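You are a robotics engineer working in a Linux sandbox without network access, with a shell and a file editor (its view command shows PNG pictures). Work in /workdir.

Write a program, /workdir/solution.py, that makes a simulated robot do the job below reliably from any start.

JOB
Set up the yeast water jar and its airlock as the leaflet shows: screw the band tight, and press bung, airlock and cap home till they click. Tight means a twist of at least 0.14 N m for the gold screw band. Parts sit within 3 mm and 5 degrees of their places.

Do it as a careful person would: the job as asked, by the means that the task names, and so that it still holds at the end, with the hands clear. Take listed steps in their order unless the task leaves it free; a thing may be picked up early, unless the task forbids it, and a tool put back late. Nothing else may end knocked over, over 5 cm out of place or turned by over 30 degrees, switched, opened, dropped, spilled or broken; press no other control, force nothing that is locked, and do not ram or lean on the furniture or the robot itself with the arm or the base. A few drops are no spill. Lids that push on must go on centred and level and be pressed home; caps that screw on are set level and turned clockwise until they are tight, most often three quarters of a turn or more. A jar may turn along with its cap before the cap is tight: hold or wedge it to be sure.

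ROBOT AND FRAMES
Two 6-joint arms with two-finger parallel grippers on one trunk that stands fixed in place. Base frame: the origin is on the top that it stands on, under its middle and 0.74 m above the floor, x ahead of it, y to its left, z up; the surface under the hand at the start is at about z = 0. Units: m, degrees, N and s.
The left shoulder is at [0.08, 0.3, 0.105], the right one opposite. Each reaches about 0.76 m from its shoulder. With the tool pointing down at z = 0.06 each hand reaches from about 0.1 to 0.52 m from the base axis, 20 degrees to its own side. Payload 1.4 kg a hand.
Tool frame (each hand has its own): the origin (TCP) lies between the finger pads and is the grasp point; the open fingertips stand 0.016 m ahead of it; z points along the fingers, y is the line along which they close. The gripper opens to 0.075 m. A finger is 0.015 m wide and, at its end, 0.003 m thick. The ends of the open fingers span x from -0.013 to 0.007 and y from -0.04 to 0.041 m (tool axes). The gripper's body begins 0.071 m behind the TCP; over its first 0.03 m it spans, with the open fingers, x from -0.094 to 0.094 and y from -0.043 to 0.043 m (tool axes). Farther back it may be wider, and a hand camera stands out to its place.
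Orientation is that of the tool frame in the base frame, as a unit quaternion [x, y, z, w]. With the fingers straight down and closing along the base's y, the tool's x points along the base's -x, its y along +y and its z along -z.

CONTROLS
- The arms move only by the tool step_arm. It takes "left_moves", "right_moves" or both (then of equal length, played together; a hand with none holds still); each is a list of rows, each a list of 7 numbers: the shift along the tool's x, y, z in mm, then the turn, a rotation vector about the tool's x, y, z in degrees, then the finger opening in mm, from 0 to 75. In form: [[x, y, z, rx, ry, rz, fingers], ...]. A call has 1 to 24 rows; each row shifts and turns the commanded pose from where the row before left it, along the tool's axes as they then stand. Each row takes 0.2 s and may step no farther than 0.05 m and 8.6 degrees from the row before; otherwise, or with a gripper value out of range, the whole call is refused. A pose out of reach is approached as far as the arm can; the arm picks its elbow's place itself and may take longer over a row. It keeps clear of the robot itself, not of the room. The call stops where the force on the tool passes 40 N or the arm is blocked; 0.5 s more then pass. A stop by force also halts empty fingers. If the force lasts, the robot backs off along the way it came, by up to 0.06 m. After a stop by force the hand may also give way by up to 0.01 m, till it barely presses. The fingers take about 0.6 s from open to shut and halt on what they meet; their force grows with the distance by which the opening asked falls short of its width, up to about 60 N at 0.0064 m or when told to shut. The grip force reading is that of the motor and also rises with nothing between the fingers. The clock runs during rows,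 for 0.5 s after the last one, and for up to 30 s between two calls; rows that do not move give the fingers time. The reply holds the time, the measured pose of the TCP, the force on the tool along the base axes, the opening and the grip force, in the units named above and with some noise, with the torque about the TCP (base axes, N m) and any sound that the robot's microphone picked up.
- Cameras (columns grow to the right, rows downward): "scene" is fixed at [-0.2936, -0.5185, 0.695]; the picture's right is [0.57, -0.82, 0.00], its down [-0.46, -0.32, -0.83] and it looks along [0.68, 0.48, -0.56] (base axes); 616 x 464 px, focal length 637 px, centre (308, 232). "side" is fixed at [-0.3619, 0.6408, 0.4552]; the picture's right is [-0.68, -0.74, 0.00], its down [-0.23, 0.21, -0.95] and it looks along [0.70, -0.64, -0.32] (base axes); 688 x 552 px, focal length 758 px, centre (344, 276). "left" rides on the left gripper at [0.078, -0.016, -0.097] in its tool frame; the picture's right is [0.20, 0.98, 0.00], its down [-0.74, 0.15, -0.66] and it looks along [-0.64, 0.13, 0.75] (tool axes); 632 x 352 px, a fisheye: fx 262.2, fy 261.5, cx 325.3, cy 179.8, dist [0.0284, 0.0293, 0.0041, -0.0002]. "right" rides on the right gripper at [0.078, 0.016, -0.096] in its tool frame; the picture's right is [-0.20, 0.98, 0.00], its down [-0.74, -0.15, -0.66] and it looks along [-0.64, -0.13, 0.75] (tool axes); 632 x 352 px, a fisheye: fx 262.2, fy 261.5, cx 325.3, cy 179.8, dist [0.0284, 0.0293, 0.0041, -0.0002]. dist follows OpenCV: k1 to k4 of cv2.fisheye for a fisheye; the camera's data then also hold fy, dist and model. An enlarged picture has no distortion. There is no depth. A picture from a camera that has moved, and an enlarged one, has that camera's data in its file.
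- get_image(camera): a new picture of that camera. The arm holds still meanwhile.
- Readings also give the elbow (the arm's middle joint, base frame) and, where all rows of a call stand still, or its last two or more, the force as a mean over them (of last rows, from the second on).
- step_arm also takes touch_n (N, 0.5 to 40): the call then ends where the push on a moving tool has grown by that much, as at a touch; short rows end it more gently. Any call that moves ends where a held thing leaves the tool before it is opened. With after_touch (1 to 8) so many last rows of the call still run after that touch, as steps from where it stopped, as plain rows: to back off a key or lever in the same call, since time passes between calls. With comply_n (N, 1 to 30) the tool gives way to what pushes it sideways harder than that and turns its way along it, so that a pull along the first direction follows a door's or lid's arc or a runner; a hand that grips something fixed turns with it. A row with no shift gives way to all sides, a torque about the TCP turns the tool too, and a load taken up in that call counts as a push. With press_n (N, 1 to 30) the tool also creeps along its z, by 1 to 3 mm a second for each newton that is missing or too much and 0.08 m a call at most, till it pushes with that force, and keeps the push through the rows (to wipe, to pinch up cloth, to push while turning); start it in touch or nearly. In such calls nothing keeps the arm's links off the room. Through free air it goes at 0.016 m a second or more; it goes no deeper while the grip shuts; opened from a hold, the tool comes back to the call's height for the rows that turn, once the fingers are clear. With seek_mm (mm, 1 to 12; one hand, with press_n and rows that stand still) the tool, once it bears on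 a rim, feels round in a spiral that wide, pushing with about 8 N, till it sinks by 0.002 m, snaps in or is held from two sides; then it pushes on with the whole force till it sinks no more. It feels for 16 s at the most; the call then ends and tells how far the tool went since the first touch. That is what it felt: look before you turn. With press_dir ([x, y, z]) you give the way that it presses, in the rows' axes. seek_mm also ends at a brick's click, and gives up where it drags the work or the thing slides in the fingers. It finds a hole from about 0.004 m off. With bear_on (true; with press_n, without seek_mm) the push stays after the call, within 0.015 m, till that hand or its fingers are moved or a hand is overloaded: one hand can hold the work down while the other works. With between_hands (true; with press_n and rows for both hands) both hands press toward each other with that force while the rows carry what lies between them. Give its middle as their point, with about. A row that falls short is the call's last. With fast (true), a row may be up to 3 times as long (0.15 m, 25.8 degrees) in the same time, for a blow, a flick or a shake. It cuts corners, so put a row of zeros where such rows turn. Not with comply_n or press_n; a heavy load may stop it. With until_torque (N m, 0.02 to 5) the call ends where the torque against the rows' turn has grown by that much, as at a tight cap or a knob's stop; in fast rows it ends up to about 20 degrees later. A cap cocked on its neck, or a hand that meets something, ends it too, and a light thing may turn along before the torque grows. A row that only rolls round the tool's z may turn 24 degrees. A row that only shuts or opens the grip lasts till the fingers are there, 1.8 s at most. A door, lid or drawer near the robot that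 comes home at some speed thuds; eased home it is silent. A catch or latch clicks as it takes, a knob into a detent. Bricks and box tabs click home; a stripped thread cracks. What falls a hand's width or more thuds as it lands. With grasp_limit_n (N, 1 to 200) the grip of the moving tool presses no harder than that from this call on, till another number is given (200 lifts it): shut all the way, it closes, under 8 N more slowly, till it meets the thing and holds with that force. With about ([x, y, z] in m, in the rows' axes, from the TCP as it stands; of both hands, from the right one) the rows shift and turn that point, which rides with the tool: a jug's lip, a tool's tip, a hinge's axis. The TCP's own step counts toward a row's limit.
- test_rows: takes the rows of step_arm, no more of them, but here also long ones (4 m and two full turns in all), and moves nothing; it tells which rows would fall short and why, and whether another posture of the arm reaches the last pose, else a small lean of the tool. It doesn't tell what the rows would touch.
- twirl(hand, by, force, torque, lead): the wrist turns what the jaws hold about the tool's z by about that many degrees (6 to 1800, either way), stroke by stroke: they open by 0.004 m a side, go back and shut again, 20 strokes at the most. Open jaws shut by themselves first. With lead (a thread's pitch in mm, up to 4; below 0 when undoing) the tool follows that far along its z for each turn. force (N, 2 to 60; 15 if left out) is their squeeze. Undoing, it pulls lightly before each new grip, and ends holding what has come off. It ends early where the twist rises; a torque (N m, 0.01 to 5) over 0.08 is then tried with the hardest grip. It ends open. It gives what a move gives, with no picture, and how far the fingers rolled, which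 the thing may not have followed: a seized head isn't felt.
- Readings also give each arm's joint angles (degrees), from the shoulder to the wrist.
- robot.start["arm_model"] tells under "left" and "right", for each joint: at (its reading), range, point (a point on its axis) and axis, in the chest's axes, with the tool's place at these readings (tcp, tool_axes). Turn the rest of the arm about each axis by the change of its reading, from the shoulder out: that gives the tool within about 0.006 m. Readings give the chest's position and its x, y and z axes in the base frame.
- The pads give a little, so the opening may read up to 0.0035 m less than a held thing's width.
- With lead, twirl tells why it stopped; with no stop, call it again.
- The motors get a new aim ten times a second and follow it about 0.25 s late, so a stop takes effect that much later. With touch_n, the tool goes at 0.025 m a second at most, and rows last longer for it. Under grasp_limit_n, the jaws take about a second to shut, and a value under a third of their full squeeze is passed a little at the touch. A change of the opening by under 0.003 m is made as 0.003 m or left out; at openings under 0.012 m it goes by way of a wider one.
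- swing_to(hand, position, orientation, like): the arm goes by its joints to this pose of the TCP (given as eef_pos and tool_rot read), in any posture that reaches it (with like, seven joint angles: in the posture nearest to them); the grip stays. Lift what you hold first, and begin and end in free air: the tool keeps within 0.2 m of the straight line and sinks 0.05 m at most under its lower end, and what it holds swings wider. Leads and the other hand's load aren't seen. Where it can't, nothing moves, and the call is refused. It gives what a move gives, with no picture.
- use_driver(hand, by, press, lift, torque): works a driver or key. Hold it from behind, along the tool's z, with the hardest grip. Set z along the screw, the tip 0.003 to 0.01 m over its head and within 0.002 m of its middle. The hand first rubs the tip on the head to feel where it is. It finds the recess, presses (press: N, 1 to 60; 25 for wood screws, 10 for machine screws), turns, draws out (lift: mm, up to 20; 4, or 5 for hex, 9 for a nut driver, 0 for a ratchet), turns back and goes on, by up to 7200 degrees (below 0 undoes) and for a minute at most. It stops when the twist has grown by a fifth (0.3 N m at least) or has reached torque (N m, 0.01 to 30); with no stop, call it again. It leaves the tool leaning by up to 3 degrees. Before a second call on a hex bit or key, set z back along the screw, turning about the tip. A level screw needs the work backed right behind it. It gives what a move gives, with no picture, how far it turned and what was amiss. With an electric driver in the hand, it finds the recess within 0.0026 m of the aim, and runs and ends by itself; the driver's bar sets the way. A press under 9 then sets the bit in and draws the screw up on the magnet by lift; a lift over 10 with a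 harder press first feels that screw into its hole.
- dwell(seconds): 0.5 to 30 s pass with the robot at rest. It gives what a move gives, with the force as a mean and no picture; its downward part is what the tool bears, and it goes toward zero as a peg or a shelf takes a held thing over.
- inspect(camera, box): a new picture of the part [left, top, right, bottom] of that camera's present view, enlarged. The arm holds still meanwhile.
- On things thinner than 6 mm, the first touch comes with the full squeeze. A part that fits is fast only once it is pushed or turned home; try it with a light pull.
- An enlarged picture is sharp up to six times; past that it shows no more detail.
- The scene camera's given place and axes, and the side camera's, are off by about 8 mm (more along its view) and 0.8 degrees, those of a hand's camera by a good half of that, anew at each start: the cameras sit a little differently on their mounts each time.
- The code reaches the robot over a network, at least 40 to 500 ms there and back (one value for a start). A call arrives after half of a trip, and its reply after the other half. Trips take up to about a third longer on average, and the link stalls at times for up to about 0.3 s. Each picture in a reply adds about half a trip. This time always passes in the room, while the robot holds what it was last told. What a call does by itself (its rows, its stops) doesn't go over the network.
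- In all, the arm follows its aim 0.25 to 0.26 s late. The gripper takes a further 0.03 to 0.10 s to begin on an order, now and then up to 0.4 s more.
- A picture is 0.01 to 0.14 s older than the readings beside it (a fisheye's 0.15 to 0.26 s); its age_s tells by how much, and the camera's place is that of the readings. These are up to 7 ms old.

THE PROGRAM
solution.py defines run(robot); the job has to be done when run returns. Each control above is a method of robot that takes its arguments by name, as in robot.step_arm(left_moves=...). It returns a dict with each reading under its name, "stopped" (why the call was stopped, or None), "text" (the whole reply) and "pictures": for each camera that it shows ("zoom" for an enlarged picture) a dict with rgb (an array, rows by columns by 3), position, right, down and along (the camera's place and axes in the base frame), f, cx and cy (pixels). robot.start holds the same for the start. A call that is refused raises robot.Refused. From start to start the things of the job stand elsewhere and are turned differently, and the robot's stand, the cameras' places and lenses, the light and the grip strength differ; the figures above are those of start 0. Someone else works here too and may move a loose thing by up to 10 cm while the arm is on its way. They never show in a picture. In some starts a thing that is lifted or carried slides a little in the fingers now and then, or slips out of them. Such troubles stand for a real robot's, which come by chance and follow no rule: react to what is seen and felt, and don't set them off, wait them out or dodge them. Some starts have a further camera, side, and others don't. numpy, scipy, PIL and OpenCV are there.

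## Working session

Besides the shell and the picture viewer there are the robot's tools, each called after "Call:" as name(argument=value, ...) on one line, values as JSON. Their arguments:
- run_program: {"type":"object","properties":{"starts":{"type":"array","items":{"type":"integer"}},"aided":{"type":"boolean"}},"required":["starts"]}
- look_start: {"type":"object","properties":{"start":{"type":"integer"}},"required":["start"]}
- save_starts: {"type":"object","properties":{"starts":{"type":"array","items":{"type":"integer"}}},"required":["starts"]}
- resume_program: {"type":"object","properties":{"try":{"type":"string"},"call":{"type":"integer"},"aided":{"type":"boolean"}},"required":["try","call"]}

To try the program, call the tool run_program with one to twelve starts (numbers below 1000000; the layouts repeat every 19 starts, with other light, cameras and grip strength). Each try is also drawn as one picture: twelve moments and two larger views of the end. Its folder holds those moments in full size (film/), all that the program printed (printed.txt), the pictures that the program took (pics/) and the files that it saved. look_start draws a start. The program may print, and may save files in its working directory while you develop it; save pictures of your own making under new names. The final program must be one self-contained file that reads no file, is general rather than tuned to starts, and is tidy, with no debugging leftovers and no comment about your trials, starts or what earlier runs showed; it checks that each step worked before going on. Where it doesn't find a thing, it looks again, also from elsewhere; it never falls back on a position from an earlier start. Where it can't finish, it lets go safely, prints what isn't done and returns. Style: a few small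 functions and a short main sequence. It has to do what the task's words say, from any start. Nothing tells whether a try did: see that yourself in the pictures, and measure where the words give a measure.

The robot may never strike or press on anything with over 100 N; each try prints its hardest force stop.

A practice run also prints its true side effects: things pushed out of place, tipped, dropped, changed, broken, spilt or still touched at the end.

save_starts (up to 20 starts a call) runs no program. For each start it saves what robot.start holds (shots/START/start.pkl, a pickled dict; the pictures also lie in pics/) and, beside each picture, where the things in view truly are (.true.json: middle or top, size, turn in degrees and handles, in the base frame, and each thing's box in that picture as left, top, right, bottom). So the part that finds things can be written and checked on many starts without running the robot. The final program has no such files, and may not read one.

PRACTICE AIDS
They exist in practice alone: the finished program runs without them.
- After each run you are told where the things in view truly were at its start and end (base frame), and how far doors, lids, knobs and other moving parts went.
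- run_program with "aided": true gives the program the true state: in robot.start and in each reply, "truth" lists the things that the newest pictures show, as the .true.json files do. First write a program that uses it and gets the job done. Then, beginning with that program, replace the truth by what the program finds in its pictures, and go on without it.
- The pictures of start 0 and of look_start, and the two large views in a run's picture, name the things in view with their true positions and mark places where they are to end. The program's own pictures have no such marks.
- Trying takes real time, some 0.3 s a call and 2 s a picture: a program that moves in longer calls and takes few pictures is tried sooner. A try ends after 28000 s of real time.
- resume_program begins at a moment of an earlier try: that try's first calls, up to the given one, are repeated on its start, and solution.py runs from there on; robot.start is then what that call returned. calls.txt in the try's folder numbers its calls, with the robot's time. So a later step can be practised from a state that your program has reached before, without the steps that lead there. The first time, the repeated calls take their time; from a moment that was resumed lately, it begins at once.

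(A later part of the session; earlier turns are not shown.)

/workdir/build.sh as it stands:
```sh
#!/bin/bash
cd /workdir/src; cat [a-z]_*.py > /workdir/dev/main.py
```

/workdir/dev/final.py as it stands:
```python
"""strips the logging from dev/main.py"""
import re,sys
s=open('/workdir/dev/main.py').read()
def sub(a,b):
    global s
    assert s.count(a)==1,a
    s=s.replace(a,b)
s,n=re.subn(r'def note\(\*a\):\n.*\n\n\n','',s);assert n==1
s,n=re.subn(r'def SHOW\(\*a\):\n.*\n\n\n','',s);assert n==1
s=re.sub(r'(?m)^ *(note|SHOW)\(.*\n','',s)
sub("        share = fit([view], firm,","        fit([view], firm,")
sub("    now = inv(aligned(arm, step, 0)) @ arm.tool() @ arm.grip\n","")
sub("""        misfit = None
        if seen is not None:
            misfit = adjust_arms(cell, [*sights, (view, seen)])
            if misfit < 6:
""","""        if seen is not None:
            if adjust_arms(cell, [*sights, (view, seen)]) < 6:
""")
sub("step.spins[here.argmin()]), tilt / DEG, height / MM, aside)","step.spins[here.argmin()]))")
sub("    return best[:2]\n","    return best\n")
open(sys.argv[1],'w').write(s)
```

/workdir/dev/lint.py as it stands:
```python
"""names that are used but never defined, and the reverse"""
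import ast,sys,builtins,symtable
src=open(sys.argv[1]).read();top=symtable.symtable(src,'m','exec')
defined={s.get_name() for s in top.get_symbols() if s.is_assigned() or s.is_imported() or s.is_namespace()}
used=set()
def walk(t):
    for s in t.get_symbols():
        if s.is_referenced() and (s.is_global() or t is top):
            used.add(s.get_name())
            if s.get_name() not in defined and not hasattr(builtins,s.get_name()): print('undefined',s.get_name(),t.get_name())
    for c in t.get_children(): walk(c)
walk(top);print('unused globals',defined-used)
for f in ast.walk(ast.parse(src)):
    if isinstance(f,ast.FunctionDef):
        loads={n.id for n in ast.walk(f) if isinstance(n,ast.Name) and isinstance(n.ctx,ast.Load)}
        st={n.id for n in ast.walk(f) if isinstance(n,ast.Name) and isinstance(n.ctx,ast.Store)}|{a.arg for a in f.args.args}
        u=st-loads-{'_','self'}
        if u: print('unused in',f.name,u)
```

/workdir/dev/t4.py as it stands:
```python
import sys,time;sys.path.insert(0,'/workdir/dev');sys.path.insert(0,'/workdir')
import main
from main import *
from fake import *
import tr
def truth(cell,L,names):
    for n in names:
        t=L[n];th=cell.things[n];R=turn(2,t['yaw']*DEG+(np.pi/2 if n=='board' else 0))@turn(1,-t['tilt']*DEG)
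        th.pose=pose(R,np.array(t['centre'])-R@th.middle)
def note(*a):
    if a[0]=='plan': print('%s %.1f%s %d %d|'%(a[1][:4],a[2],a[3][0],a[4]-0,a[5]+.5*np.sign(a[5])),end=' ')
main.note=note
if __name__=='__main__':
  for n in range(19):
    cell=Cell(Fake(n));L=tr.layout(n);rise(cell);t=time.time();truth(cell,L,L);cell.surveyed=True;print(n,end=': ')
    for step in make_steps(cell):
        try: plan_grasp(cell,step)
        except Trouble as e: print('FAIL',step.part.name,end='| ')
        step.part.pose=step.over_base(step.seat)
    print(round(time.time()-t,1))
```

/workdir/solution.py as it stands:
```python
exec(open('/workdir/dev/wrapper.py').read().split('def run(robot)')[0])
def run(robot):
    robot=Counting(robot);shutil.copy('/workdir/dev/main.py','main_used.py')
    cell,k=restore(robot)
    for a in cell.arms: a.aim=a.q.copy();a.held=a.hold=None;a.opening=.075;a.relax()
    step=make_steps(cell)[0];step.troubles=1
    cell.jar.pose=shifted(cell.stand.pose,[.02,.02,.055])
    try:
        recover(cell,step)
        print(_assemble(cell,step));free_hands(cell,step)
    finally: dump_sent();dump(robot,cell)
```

```bash
cd /workdir; ls; ls src dev | head -100; grep -n "float" src/*.py | head -60
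```

```text
build.sh
cp
dev
pics
runs
shots
solution.py
src
start0
tab.py
dev:
__pycache__
c1.py
c2.py
c3.py
c4.py
c5.py
c6.py
cal22.pkl
cal3.pkl
cal41.pkl
col1.py
cpl.py
dims.py
drift.py
drift2.py
e1.py
e2.py
e3.py
e4.py
e5.py
e6.py
e7.py
e8.py
e9.py
ed.py
exp_work.py
f1.py
fake.py
final.py
fj.py
fj2.py
fj3.py
fj4.py
fj5.py
fj6.py
fj7.py
fl.py
g1.py
hov.py
j1.py
j2.py
k1.py
kin0.py
kin1.py
lg.sh
lint.py
main.py
main_027.py
main_032.py
main_033.py
main_034.py
mont.py
nud.py
o1.py
o2.py
o3.py
o4.py
o5.py
o6.py
o7.py
p1.py
p2.py
p3.py
p4.py
p5.py
p6.py
p7.py
p8.py
plot.py
rec.py
refine.py
s1.py
s2.py
shapes0.py
sl.py
snd.py
src_026
t1.py
t10.py
t11.py
t12.py
t13.py
t14.py
t15.py
t2.py
t3.py
t4.py
t5.py
t6.py
t7.py
t8.py
t9.py
tr.py
v1.py
v2.py
v3.py
v4.py
v5.py
v6.py
src/b_arm.py:74:        get = lambda name: np.array(reply[f'{self.side}_{name}'], float)
src/b_arm.py:79:        self.gap, self.force, self.torque, self.reply = float(get('finger_gap')), get('contact_force'), get('wrist_torque'), reply
src/c_see.py:18:            self.smooth, self.blurred = cv2.GaussianBlur(self.rgb.astype(np.float32) / 255, (0, 0), 0.8), {}
src/c_see.py:32:        flat = (pixels - 0.5).astype(np.float32).reshape(-1, 1, 2)
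src/c_see.py:45:        self.profile = np.array([(*corner, 0)[:3] for corner in profile], float) * MM
src/d_cell.py:20:        Thing('float', [(10.5, 0), (11.2, 0), (12, 0.8), (12, 30.3), (12, 30.9), (12, 33.6), (10.6, 35), (0, 35), (0, 33), (10.5, 33)]),
src/d_cell.py:26:           'strainer': (-0.4, -0.24, -0.1), 'cap': (-0.58, 0.71, -0.15), 'float': (0.13, -0.9, -0.11), 'bung': (0.69, -0.03, -0.22),
src/e_find.py:136:    hull = cv2.convexHull(pixels.astype(np.float32))[:, 0]
src/e_find.py:351:    print(*[np.round(x, 2) if isinstance(x, (float, np.ndarray)) else x for x in a])
src/f_pick.py:56:        if self.part.name == 'float':
src/f_pick.py:84:            Step(cell.float, cell.airlock, (75, 53, 26), [31], 24, (3, 11), np.r_[low[:5], steep], 15),
src/g_place.py:25:        near, firm = cell.stack[3:], [thing for thing in cell.stack[3:] if thing not in (cell.band, cell.float)]
src/g_place.py:126:    if step.part is cell.float:
```

```bash
cd /workdir; ./build.sh; cd dev; time timeout 560 python3 t5.py 18 1 6 2>&1 | tail -30
```

```text
18: ov69|air 7 r80 o54 h52 a0|ov155|air 3 l40 o54 h67 a0|ov102|flo inf|flo inf|flo inf|flo inf|flo inf|flo inf|flo inf|flo inf|flo inf|flo inf|flo inf|flo inf|flo inf|flo inf|flo 13 l100 |cap 4 r35 |ov86|  74 438
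1: ov66|air 12 l-55 o44 h65 a-2|ov102|air 3 l40 o54 h67 a0|ov102|cap 4 l35 |ov85|  23 432
6: ov74|air 7 l-50 o54 h52 a0|ov111|air 3 l40 o54 h67 a0|ov106|cap inf|cap 4 l40 |cap 2 r20 |cap 4 l40 |ov106|  14 459
real	1m51.783s
user	1m50.298s
sys	0m3.562s
```

```bash
cd /workdir/dev; python3 final.py /workdir/solution.py; python3 lint.py /workdir/solution.py; wc /workdir/solution.py; sed -n 1,420p /workdir/solution.py
```

```text
unused globals {'run'}
 1686 11029 84053 /workdir/solution.py
"""Sets up the yeast water jar and its airlock.

The hand cameras find the parts by colour and measure them by fitting outlines. The stand serves
as a gauge for the arms' reading errors. One arm carries a part while the other watches from the
side. Lengths are in metres and angles in radians, except in the tables of shapes (mm).
"""
from contextlib import suppress
from copy import copy

import cv2
import numpy as np
from scipy.optimize import least_squares
from scipy.spatial.transform import Rotation

MM, DEG = 0.001, np.pi / 180
BOARD_TOP = 12 * MM
UP = np.array([0.0, 0.0, 1.0])
inv, norm = np.linalg.inv, np.linalg.norm
random = np.random.default_rng(0)


class Trouble(Exception):
    """A step did not work out."""


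class Blocked(Trouble):
    """An arm has no way to a place; it has not moved."""


# ---------------------------------------------------------------- poses

def pose(R=np.eye(3), p=(0, 0, 0)):
    T = np.zeros(np.broadcast_shapes(np.shape(R)[:-2], np.shape(p)[:-1]) + (4, 4))
    T[..., :3, :3], T[..., :3, 3], T[..., 3, 3] = R, p, 1
    return T


def turn(axis, angle):
    R, i, j = np.zeros(np.shape(angle) + (3, 3)), (axis + 1) % 3, (axis + 2) % 3
    R[..., axis, axis], R[..., i, i], R[..., j, j] = 1, np.cos(angle), np.cos(angle)
    R[..., j, i], R[..., i, j] = np.sin(angle), -np.sin(angle)
    return R


def aimed(heading, tilt):
    """Tool axes that point down, tilted toward the heading, with the jaws closing level."""
    return turn(2, heading) @ turn(1, np.pi - np.asarray(tilt))


def apply(T, points):
    return points @ T[..., :3, :3].swapaxes(-1, -2) + (T[:3, 3] if T.ndim == 2 else T[..., None, :3, 3])


def shifted(T, shift):
    return pose(T[..., :3, :3], T[..., :3, 3] + shift)


def twist(x):
    return pose(Rotation.from_rotvec(x[3:]).as_matrix(), x[:3])


def untwist(T):
    return np.concatenate([T[..., :3, 3], Rotation.from_matrix(T[..., :3, :3]).as_rotvec()], -1)


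def unit(v):
    return v / np.maximum(norm(v, axis=-1, keepdims=True), 1e-12)


def heading(v):
    return np.arctan2(v[..., 1], v[..., 0])


def tilt_of(T):
    return np.arccos(np.clip(T[..., 2, 2], -1, 1))


def wrap(angle, period=2 * np.pi):
    return (angle + period / 2) % period - period / 2


def grid(*axes):
    return np.stack(np.meshgrid(*axes, indexing='ij'), -1).reshape(-1, len(axes))


def spread(mm, degrees):
    """Standard deviations of a pose: three shifts and three turns."""
    return np.r_[np.ones(3) * mm * MM, np.ones(3) * degrees * DEG]


# ---------------------------------------------------------------- the arm

LINKS = np.array([[0, 0, 0], [20, 0, 0], [0, 0, 264], [-60, 0, 245], [0, 0, 74], [0, 0, 0], [44, 0, 166.3]]) * MM
AXES = [2, 1, 1, 1, 0, 2]
LIMITS = np.array([[-140, -88, 2, -88, -88, -118], [140, 118, 175, 88, 88, 118]]) * DEG
STIFFNESS = np.array([80, 80, 80, 10, 10, 10])
FRICTION = np.array([0.5, 1.0, 1.0, 1.0, 0.8, 0.75]) * DEG     # how far a moving joint trails its aim
KICK = np.array([0.9, 1.8, 1.5, 1.5, 1.3, 1.2]) * DEG          # the one-row pulse that just frees it
BACKLASH = np.array([0.15, 0.05, 0.03, 0.03, 0.08, 0.08]) * DEG
SAG = np.array([0, 0.05, 0.1, 0.2, 0.7, 0.6]) * DEG            # unread bend per N m
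MASSES = [(1, 1.2, [0, 0, 0.13]), (2, 1.0, [-0.03, 0, 0.12]), (3, 0.75, [0, 0, 0.054]), (5, 0.7, [0.014, 0, 0.076])]
# What calibration finds: the base's pose, the joints' zeros, their sag and the camera's mount.
ERROR_SPREAD = np.r_[spread(6, 1), np.full(6, 2 * DEG), 0.6 * SAG + 1e-6, spread(4, 0.5)]


def chain(q, base):
    """The frames of the six joints and of the tool."""
    frames = [base]
    for i in range(6):
        frames.append(frames[-1] @ pose(turn(AXES[i], q[..., i]), LINKS[i]))
    return frames[1:] + [frames[-1] @ pose(p=LINKS[6])]


def solve_joints(T, base):
    T = inv(base) @ T
    wrist = T[..., :3, 3] - T[..., :3, :3] @ LINKS[6]
    R = turn(2, -heading(wrist)) @ T[..., :3, :3]
    pitch = wrap(np.arctan2(R[..., 0, 2], R[..., 2, 2]) - 2.4) + 2.4
    r = norm(wrist[..., :2], axis=-1) - LINKS[1, 0] - LINKS[4, 2] * np.sin(pitch)
    z = wrist[..., 2] - LINKS[4, 2] * np.cos(pitch)
    upper, fore = norm(LINKS[2]), norm(LINKS[3])
    bend = np.arccos(np.clip((r * r + z * z - upper ** 2 - fore ** 2) / (2 * upper * fore), -1, 1))
    shoulder = np.arctan2(r, z) - np.arctan2(fore * np.sin(bend), upper + fore * np.cos(bend))
    elbow = np.where(bend > 0.2, bend - np.arctan2(LINKS[3, 0], LINKS[3, 2]), -1)
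    return np.stack([heading(wrist), shoulder, elbow, pitch - shoulder - elbow,
                     -np.arcsin(R[..., 1, 2].clip(-1, 1)), np.arctan2(R[..., 1, 0], R[..., 1, 1])], -1)


def room(q):
    """How far the joints are from their limits."""
    return np.minimum(q - LIMITS[0], LIMITS[1] - q).min(-1)


def jacobian(frames, point):
    axes = np.stack([F[..., :3, a] for F, a in zip(frames, AXES)], -2)
    arms = np.stack([point - F[..., :3, 3] for F in frames[:6]], -2)
    return np.concatenate([np.cross(axes, arms), axes], -1).swapaxes(-1, -2)


def weight_torques(q, base):
    frames = chain(q, base)
    return sum(-9.81 * kg * (np.arange(6) <= link) * jacobian(frames, (frames[link] @ [*at, 1])[..., :3])[..., 2, :]
               for link, kg, at in MASSES)


class Arm:
    """One arm. Joint angles are as the motors read them; poses are where the tool truly is."""

    def __init__(self, robot, side):
        self.robot, self.side, self.sign = robot, side, 1 if side == 'left' else -1
        self.mirror = np.where([1, 0, 0, 0, 1, 1], -self.sign, 1)
        self.base = pose(p=[0.06, 0.3 * self.sign, 0.105])
        self.errors, self.slack, self.q = np.zeros(24), np.zeros(6), None
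        self.kick, self.trail = np.array([KICK, KICK]), np.array([FRICTION, FRICTION])
        self.held, self.hold, self.grip, self.opening, self.wood = None, None, None, 75 * MM, None
        self.snapped = self.at_part = False
        self.read(robot.start)
        self.aim = self.q.copy()
        self.lens = robot.start['pictures'][side]
        self.mount = inv(chain(self.q, self.base)[6]) @ camera_pose(self.lens)

    def read(self, reply):
        """Takes the readings; the joint angles are refined with the finer reading of the TCP."""
        get = lambda name: np.array(reply[f'{self.side}_{name}'], float)
        q = (np.delete(get('joint angles'), 2) - [0, 0, 0, 0, 90, 0]) * DEG * self.mirror
        frames = chain(q, self.base)
        J = jacobian(frames, frames[6][:3, 3])[:3]
        self.moved_to(q + J.T @ np.linalg.solve(J @ J.T + 0.02 * np.eye(3), get('eef_pos') - frames[6][:3, 3]))
        self.gap, self.force, self.torque, self.reply = float(get('finger_gap')), get('contact_force'), get('wrist_torque'), reply
        self.snapped |= any(line.startswith('heard') and ('snap' in line or 'click' in line) for line in reply['text'].splitlines())

    def moved_to(self, q):
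        if self.q is not None:
            self.slack = np.clip(self.slack + q - self.q, -BACKLASH, BACKLASH)
        self.q = q

    def bend(self, q, errors):
        return errors[6:12] + (SAG + errors[12:18]) * weight_torques(q, self.base)

    def frames(self, q=None, errors=None, slack=None):
        q, errors = self.q if q is None else q, self.errors if errors is None else errors
        slack = self.slack if slack is None else slack
        return chain(q - slack + self.bend(q, errors), self.base @ twist(errors[:6]))

    def tool(self, q=None):
        return self.frames(q)[6]

    def eye(self, errors=None):
        """The camera's pose in the tool frame."""
        return self.mount @ twist((self.errors if errors is None else errors)[18:])

    def joints(self, T):
        q = solve_joints(T, self.base @ twist(self.errors[:6]))
        return q + self.slack - self.bend(q - self.errors[6:12], self.errors)

    def yielding(self, q, force, point):
        """How far past q to aim, so that the tool exerts this force at the point (tool frame)."""
        frames = self.frames(q)
        return np.asarray(force) @ jacobian(frames, (frames[6] @ [*point, 1])[..., :3])[..., :3, :] / STIFFNESS

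    def overreach(self, q, aim):
        return norm((self.tool(aim) - self.tool(q))[..., :3, 3], axis=-1)

    def rows(self, start, aims):
        tools = chain(np.vstack([start, aims]), self.base)[6]
        return untwist(inv(tools[:-1]) @ tools[1:]) / spread(1, 1)

    def send(self, aims, **options):
        """Plays joint aims, one a row. Returns why it stopped, if it did."""
        aims = np.clip(aims, LIMITS[0] + 0.5 * DEG, LIMITS[1] - 0.5 * DEG)
        aims = np.vstack([self.glide(a, b) for a, b in zip([self.aim, *aims], aims)])
        for part in np.split(aims, range(24, len(aims), 24)):
            rows = np.c_[self.rows(self.aim, part), np.full(len(part), self.opening / MM)]
            reply = self.robot.step_arm(**{f'{self.side}_moves': rows.tolist()}, **options)
            self.read(reply)
            self.aim = part[-1]
            stop = reply['stopped'] or ('out of reach' if 'out of reach' in reply['text'] else None)
            if stop:
                self.aim = self.q.copy()
                return stop

    def glide(self, start, aim, pace=1.0):
        """Aims from the one to the other, easing in and out."""
        size = np.abs(self.rows(start, np.linspace(start, aim, 21)[1:]))
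        count = 20 * max(norm(size[:, :3], axis=1).max() / 45, norm(size[:, 3:], axis=1).max() / 8) / pace
        steps = np.ones(int(np.ceil(count)) + 1 if count > 1 else 1)
        steps[[0, -1]] = 0.5
        return list(start + (aim - start) * (np.cumsum(steps) / steps.sum())[:, None])

    def load(self, q):
        return self.yielding(q, UP * self.held.weight, apply(self.grip, self.held.middle)) if self.held else 0 * q

    def play(self, aims):
        """Like send, but a stop means trouble."""
        stop = self.send(aims)
        if stop:
            raise Trouble(f'the {self.side} arm stopped: {stop}')

    def lead(self, change):
        """How far to aim ahead of joints that are to move by this much."""
        return np.where(change > 0, self.trail[1], self.trail[0]) * np.clip(change / (0.5 * DEG), -1, 1)

    def go(self, q, pace=1.0):
        """Goes to q, aiming past it by what friction and load will take, and learns how much that is."""
        if room(q) < 0:
            raise Blocked(f'the {self.side} arm cannot reach that far')
        way, ahead = np.sign(q - self.q) * (np.abs(q - self.q) > 1.5 * DEG), self.lead(q - self.q)
        start = self.q + self.load(self.q) + ahead
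        self.play([start] + self.glide(start, q + self.load(q) + ahead, pace))
        if self.held and self.gap < self.hold.width - 8 * MM:
            raise Trouble(f'the {self.held.name} has slid in the fingers')
        which = (way > 0).astype(int), np.arange(6)
        self.trail[which] = np.clip(self.trail[which] + 0.2 * np.clip(way * (q - self.q), -DEG, DEG), 0, 3 * FRICTION)

    def withdraw(self, T):
        """Goes slowly to the pose; the wrist gives way where it meets its limits."""
        q = self.joints(T)
        self.go(np.r_[q[:3], np.clip(q, LIMITS[0] + 2 * DEG, LIMITS[1] - 2 * DEG)[3:]], 0.3)

    def relax(self):
        """Takes the strain off the joints. The aim is told outright if it can be, since rows drift from it."""
        aim = self.q + self.load(self.q)
        T, like = chain(aim, self.base)[6], np.insert(aim * self.mirror / DEG + [0, 0, 0, 0, 90, 0], 2, 0)
        try:
            self.read(self.robot.swing_to(hand=self.side, position=T[:3, 3].tolist(), like=like.tolist(),
                                          orientation=Rotation.from_matrix(T[:3, :3]).as_quat().tolist()))
            self.aim = aim
        except self.robot.Refused:
            self.play([aim])

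    def nudge(self, step):
        """Moves the joints by small steps with one short pulse each, and learns the pulses' size."""
        way = np.sign(step) * (np.abs(step) > 0.04 * DEG)
        which, before, rest = ((way > 0).astype(int), np.arange(6)), self.q, self.q + step + self.load(self.q)
        self.play([rest, rest + way * self.kick[which], rest])
        short = np.abs(way) * (np.abs(step) - way * (self.q - before))
        stuck = np.abs(way) * (way * (self.q - before) < 0.03 * DEG)
        change = np.clip(0.5 * short, -0.3 * DEG, 0.2 * DEG) + 0.15 * DEG * stuck
        self.kick[which] = np.clip(self.kick[which] + change, KICK / 2, 1.7 * KICK)

    def correction(self, goal, frame):
        """The joint steps that bring a frame on the tool to the goal, sparing the big joints if it can,
        and the shift that each step gives."""
        frames = self.frames()
        now, weight = frames[6] @ frame, np.r_[1, 1, 1, 0.025, 0.025, 0.025]
        error = weight * np.r_[goal[:3, 3] - now[:3, 3], untwist(goal @ inv(now))[3:]]
        for used in ([0, 1, 0, 1, 1, 1], 1):
            J = weight[:, None] * jacobian(frames, now[:3, 3]) * used
            step = np.linalg.solve(J.T @ J + 1e-5 * np.eye(6), J.T @ error)
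            if norm(J @ step - error) < 0.6 * MM:
                break
        return step, J

    def settle(self, goal, frame, within, above=0, tries=10):
        """Brings a frame on the tool this near to the goal, or to where it need only sink from about that far above.
        Returns how far off it was."""
        misses = []
        for _ in range(tries):
            step, J = self.correction(goal, frame)
            step[1] += above / J[2, 1]
            step[1] *= abs(J[2, 1] * step[1]) > 0.45 * above
            misses.append(norm(J @ step))
            if misses[-1] < within:
                break
            if np.abs(step).max() > 1.5 * DEG:
                self.go(self.q + step, 0.2)
            else:
                self.nudge(step)
        return misses[0]

    def sink(self, goal, frame):
        """Lowers a frame on the tool to the goal's height by the shoulder alone, pushing only lightly on what it meets."""
        place = lambda: (self.tool() @ frame)[:3, 3]
        swing = lambda: (goal[2, 3] - place()[2]) / jacobian(self.frames(), place())[2, 1]
        start, lead, most = self.q + self.load(self.q), 0.4 * DEG, swing() + 1.6 * DEG
        while swing() > 0 and lead < most:
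            lead += np.clip(0.6 * swing(), 0.2 * DEG, 0.8 * DEG)
            self.play([start + lead * (np.arange(6) == 1)])

    def jaws(self, opening, force=200):
        self.opening = min(opening, 75 * MM)
        self.send([self.aim], grasp_limit_n=force)

    def look(self, point=None, size=None):
        """A picture from the hand camera; with a point, enlarged to a field of that size around it."""
        self.relax()
        if point is None:
            picture = self.robot.get_image(camera=self.side)['pictures'][self.side]
        else:
            whole = View(self.lens, self.tool() @ self.eye())
            half = max(53, whole.f[0] * size / norm(point - whole.pose[:3, 3]) / 2)
            middle = np.clip(whole.project(point), 30, whole.size - 30)
            box = np.r_[np.maximum(middle - half, 0), np.minimum(middle + half, whole.size)]
            picture = self.robot.inspect(camera=self.side, box=box.astype(int).tolist())['pictures']['zoom']
        self.moved_to(solve_joints(camera_pose(picture) @ inv(self.mount), self.base))
        return View(picture, self.tool() @ self.eye(), self)


def hand_distance(points, gap):
    """Roughly how far points in the tool frame lie outside the gripper."""
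    x, y, z = points[..., 0] / MM, np.abs(points[..., 1]) / MM, points[..., 2] / MM
    half = gap / 2 / MM
    outer = half + np.maximum(3 + 0.15 * (16 - z), 6 - 0.32 * z)
    slope = np.minimum(0.77 * (-4 - x) - 0.63 * (16 - z), z + 40 + 0.3 * np.minimum(-50 - x, 50))
    pieces = [(x - 7, slope, -94 - x, z - 16, -62 - z, half - y, y - outer),
              (x - 7, -94 - x, z + 58, -88 - z, y - 45),
              (np.hypot(x + 44, y) - 30, z + 80, -200 - z)]
    return MM * np.min([np.max(np.broadcast_arrays(*piece), 0) for piece in pieces], 0)


# ---------------------------------------------------------------- outlines in pictures

def camera_pose(picture):
    axes = np.array([picture['right'], picture['down'], picture['along']]).T
    return pose(Rotation.from_matrix(axes).as_matrix(), picture['position'])


class View:
    """A picture with its camera's pose, and the hand that took it."""

    def __init__(self, picture, T, arm=None):
        self.rgb, self.pose, self.arm = picture['rgb'], T, arm
        self.f = np.array([picture['f'], picture.get('fy', picture['f'])])
        self.centre, self.size = np.array([picture['cx'], picture['cy']]), np.array(self.rgb.shape[1::-1])
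        self.fisheye = [*picture['dist'][::-1], 1] if picture.get('model') == 'fisheye' else None
        if arm:
            self.q, self.slack, self.gap = arm.q.copy(), arm.slack.copy(), arm.gap
            self.smooth, self.blurred = cv2.GaussianBlur(self.rgb.astype(np.float32) / 255, (0, 0), 0.8), {}

    def project(self, points):
        local = (points - self.pose[:3, 3]) @ self.pose[:3, :3]
        if self.fisheye is None:
            return self.centre + self.f * local[..., :2] / np.maximum(local[..., 2:], 1e-3)
        angle = np.arctan2(norm(local[..., :2], axis=-1, keepdims=True), local[..., 2:])
        return self.centre + self.f * unit(local[..., :2]) * angle * np.polyval(self.fisheye, angle ** 2)

    def covers(self, pixels):
        inside = ((pixels > 4) & (pixels < self.size - 4)).all(-1)
        return inside if self.fisheye is None else inside & (norm(pixels - self.centre, axis=-1) < 300)

    def sample(self, image, pixels):
        flat = (pixels - 0.5).astype(np.float32).reshape(-1, 1, 2)
        parts = [cv2.remap(image, flat[i:i + 30000], None, cv2.INTER_LINEAR, borderMode=cv2.BORDER_REPLICATE)
                 for i in range(0, len(flat), 30000)]
        return np.concatenate(parts).reshape(pixels.shape[:-1] + image.shape[2:])


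class Thing:
    """A thing shaped by a closed profile of (radius, height, core) in mm: a square core, grown by the radius."""

    def __init__(self, name, profile, least=0.38, clear=False, faint=(), leans=(90,), long=1.0, weight=0.0):
        self.name, self.clear, self.faint, self.weight = name, clear, faint, weight
        self.least = least                          # the share of its outline that must lie on edges
        self.leans = np.array(leans) * DEG          # the tilts at which it rests when it has fallen over
        self.profile = np.array([(*corner, 0)[:3] for corner in profile], float) * MM
        self.stretch = np.array([1, long])
        self.rounding, _, self.core = self.profile[(self.profile[:, 0] + self.profile[:, 2]).argmax()]
        self.radius, self.height = self.rounding + self.core, self.profile[:, 1].max()
        self.middle = UP * self.height / 2
        self.pose, self.squash = None, np.ones(3)

    def centre(self):
        return apply(self.pose, self.middle)

    def radial(self, points, core):
        d = np.abs(points[..., :2]) - np.asarray(core)[..., None] * self.stretch
        return norm(np.maximum(d, 0), axis=-1) + np.minimum(d.max(-1), 0)

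    def distance(self, points):
        """Roughly how far points lie outside the thing's hull."""
        local = apply(inv(self.pose), points)
        return np.maximum(self.radial(local, self.core) - self.rounding, np.abs(local[..., 2] - self.middle[2]) - self.middle[2])

    def contains(self, points):
        near = self.distance(points) < 0
        local = apply(inv(self.pose), points[near]) / self.squash
        inside = np.zeros(len(local), bool)
        for a, b in zip(self.profile, np.roll(self.profile, -1, 0)):
            if a[1] != b[1]:
                t = (local[:, 2] - a[1]) / (b[1] - a[1])
```

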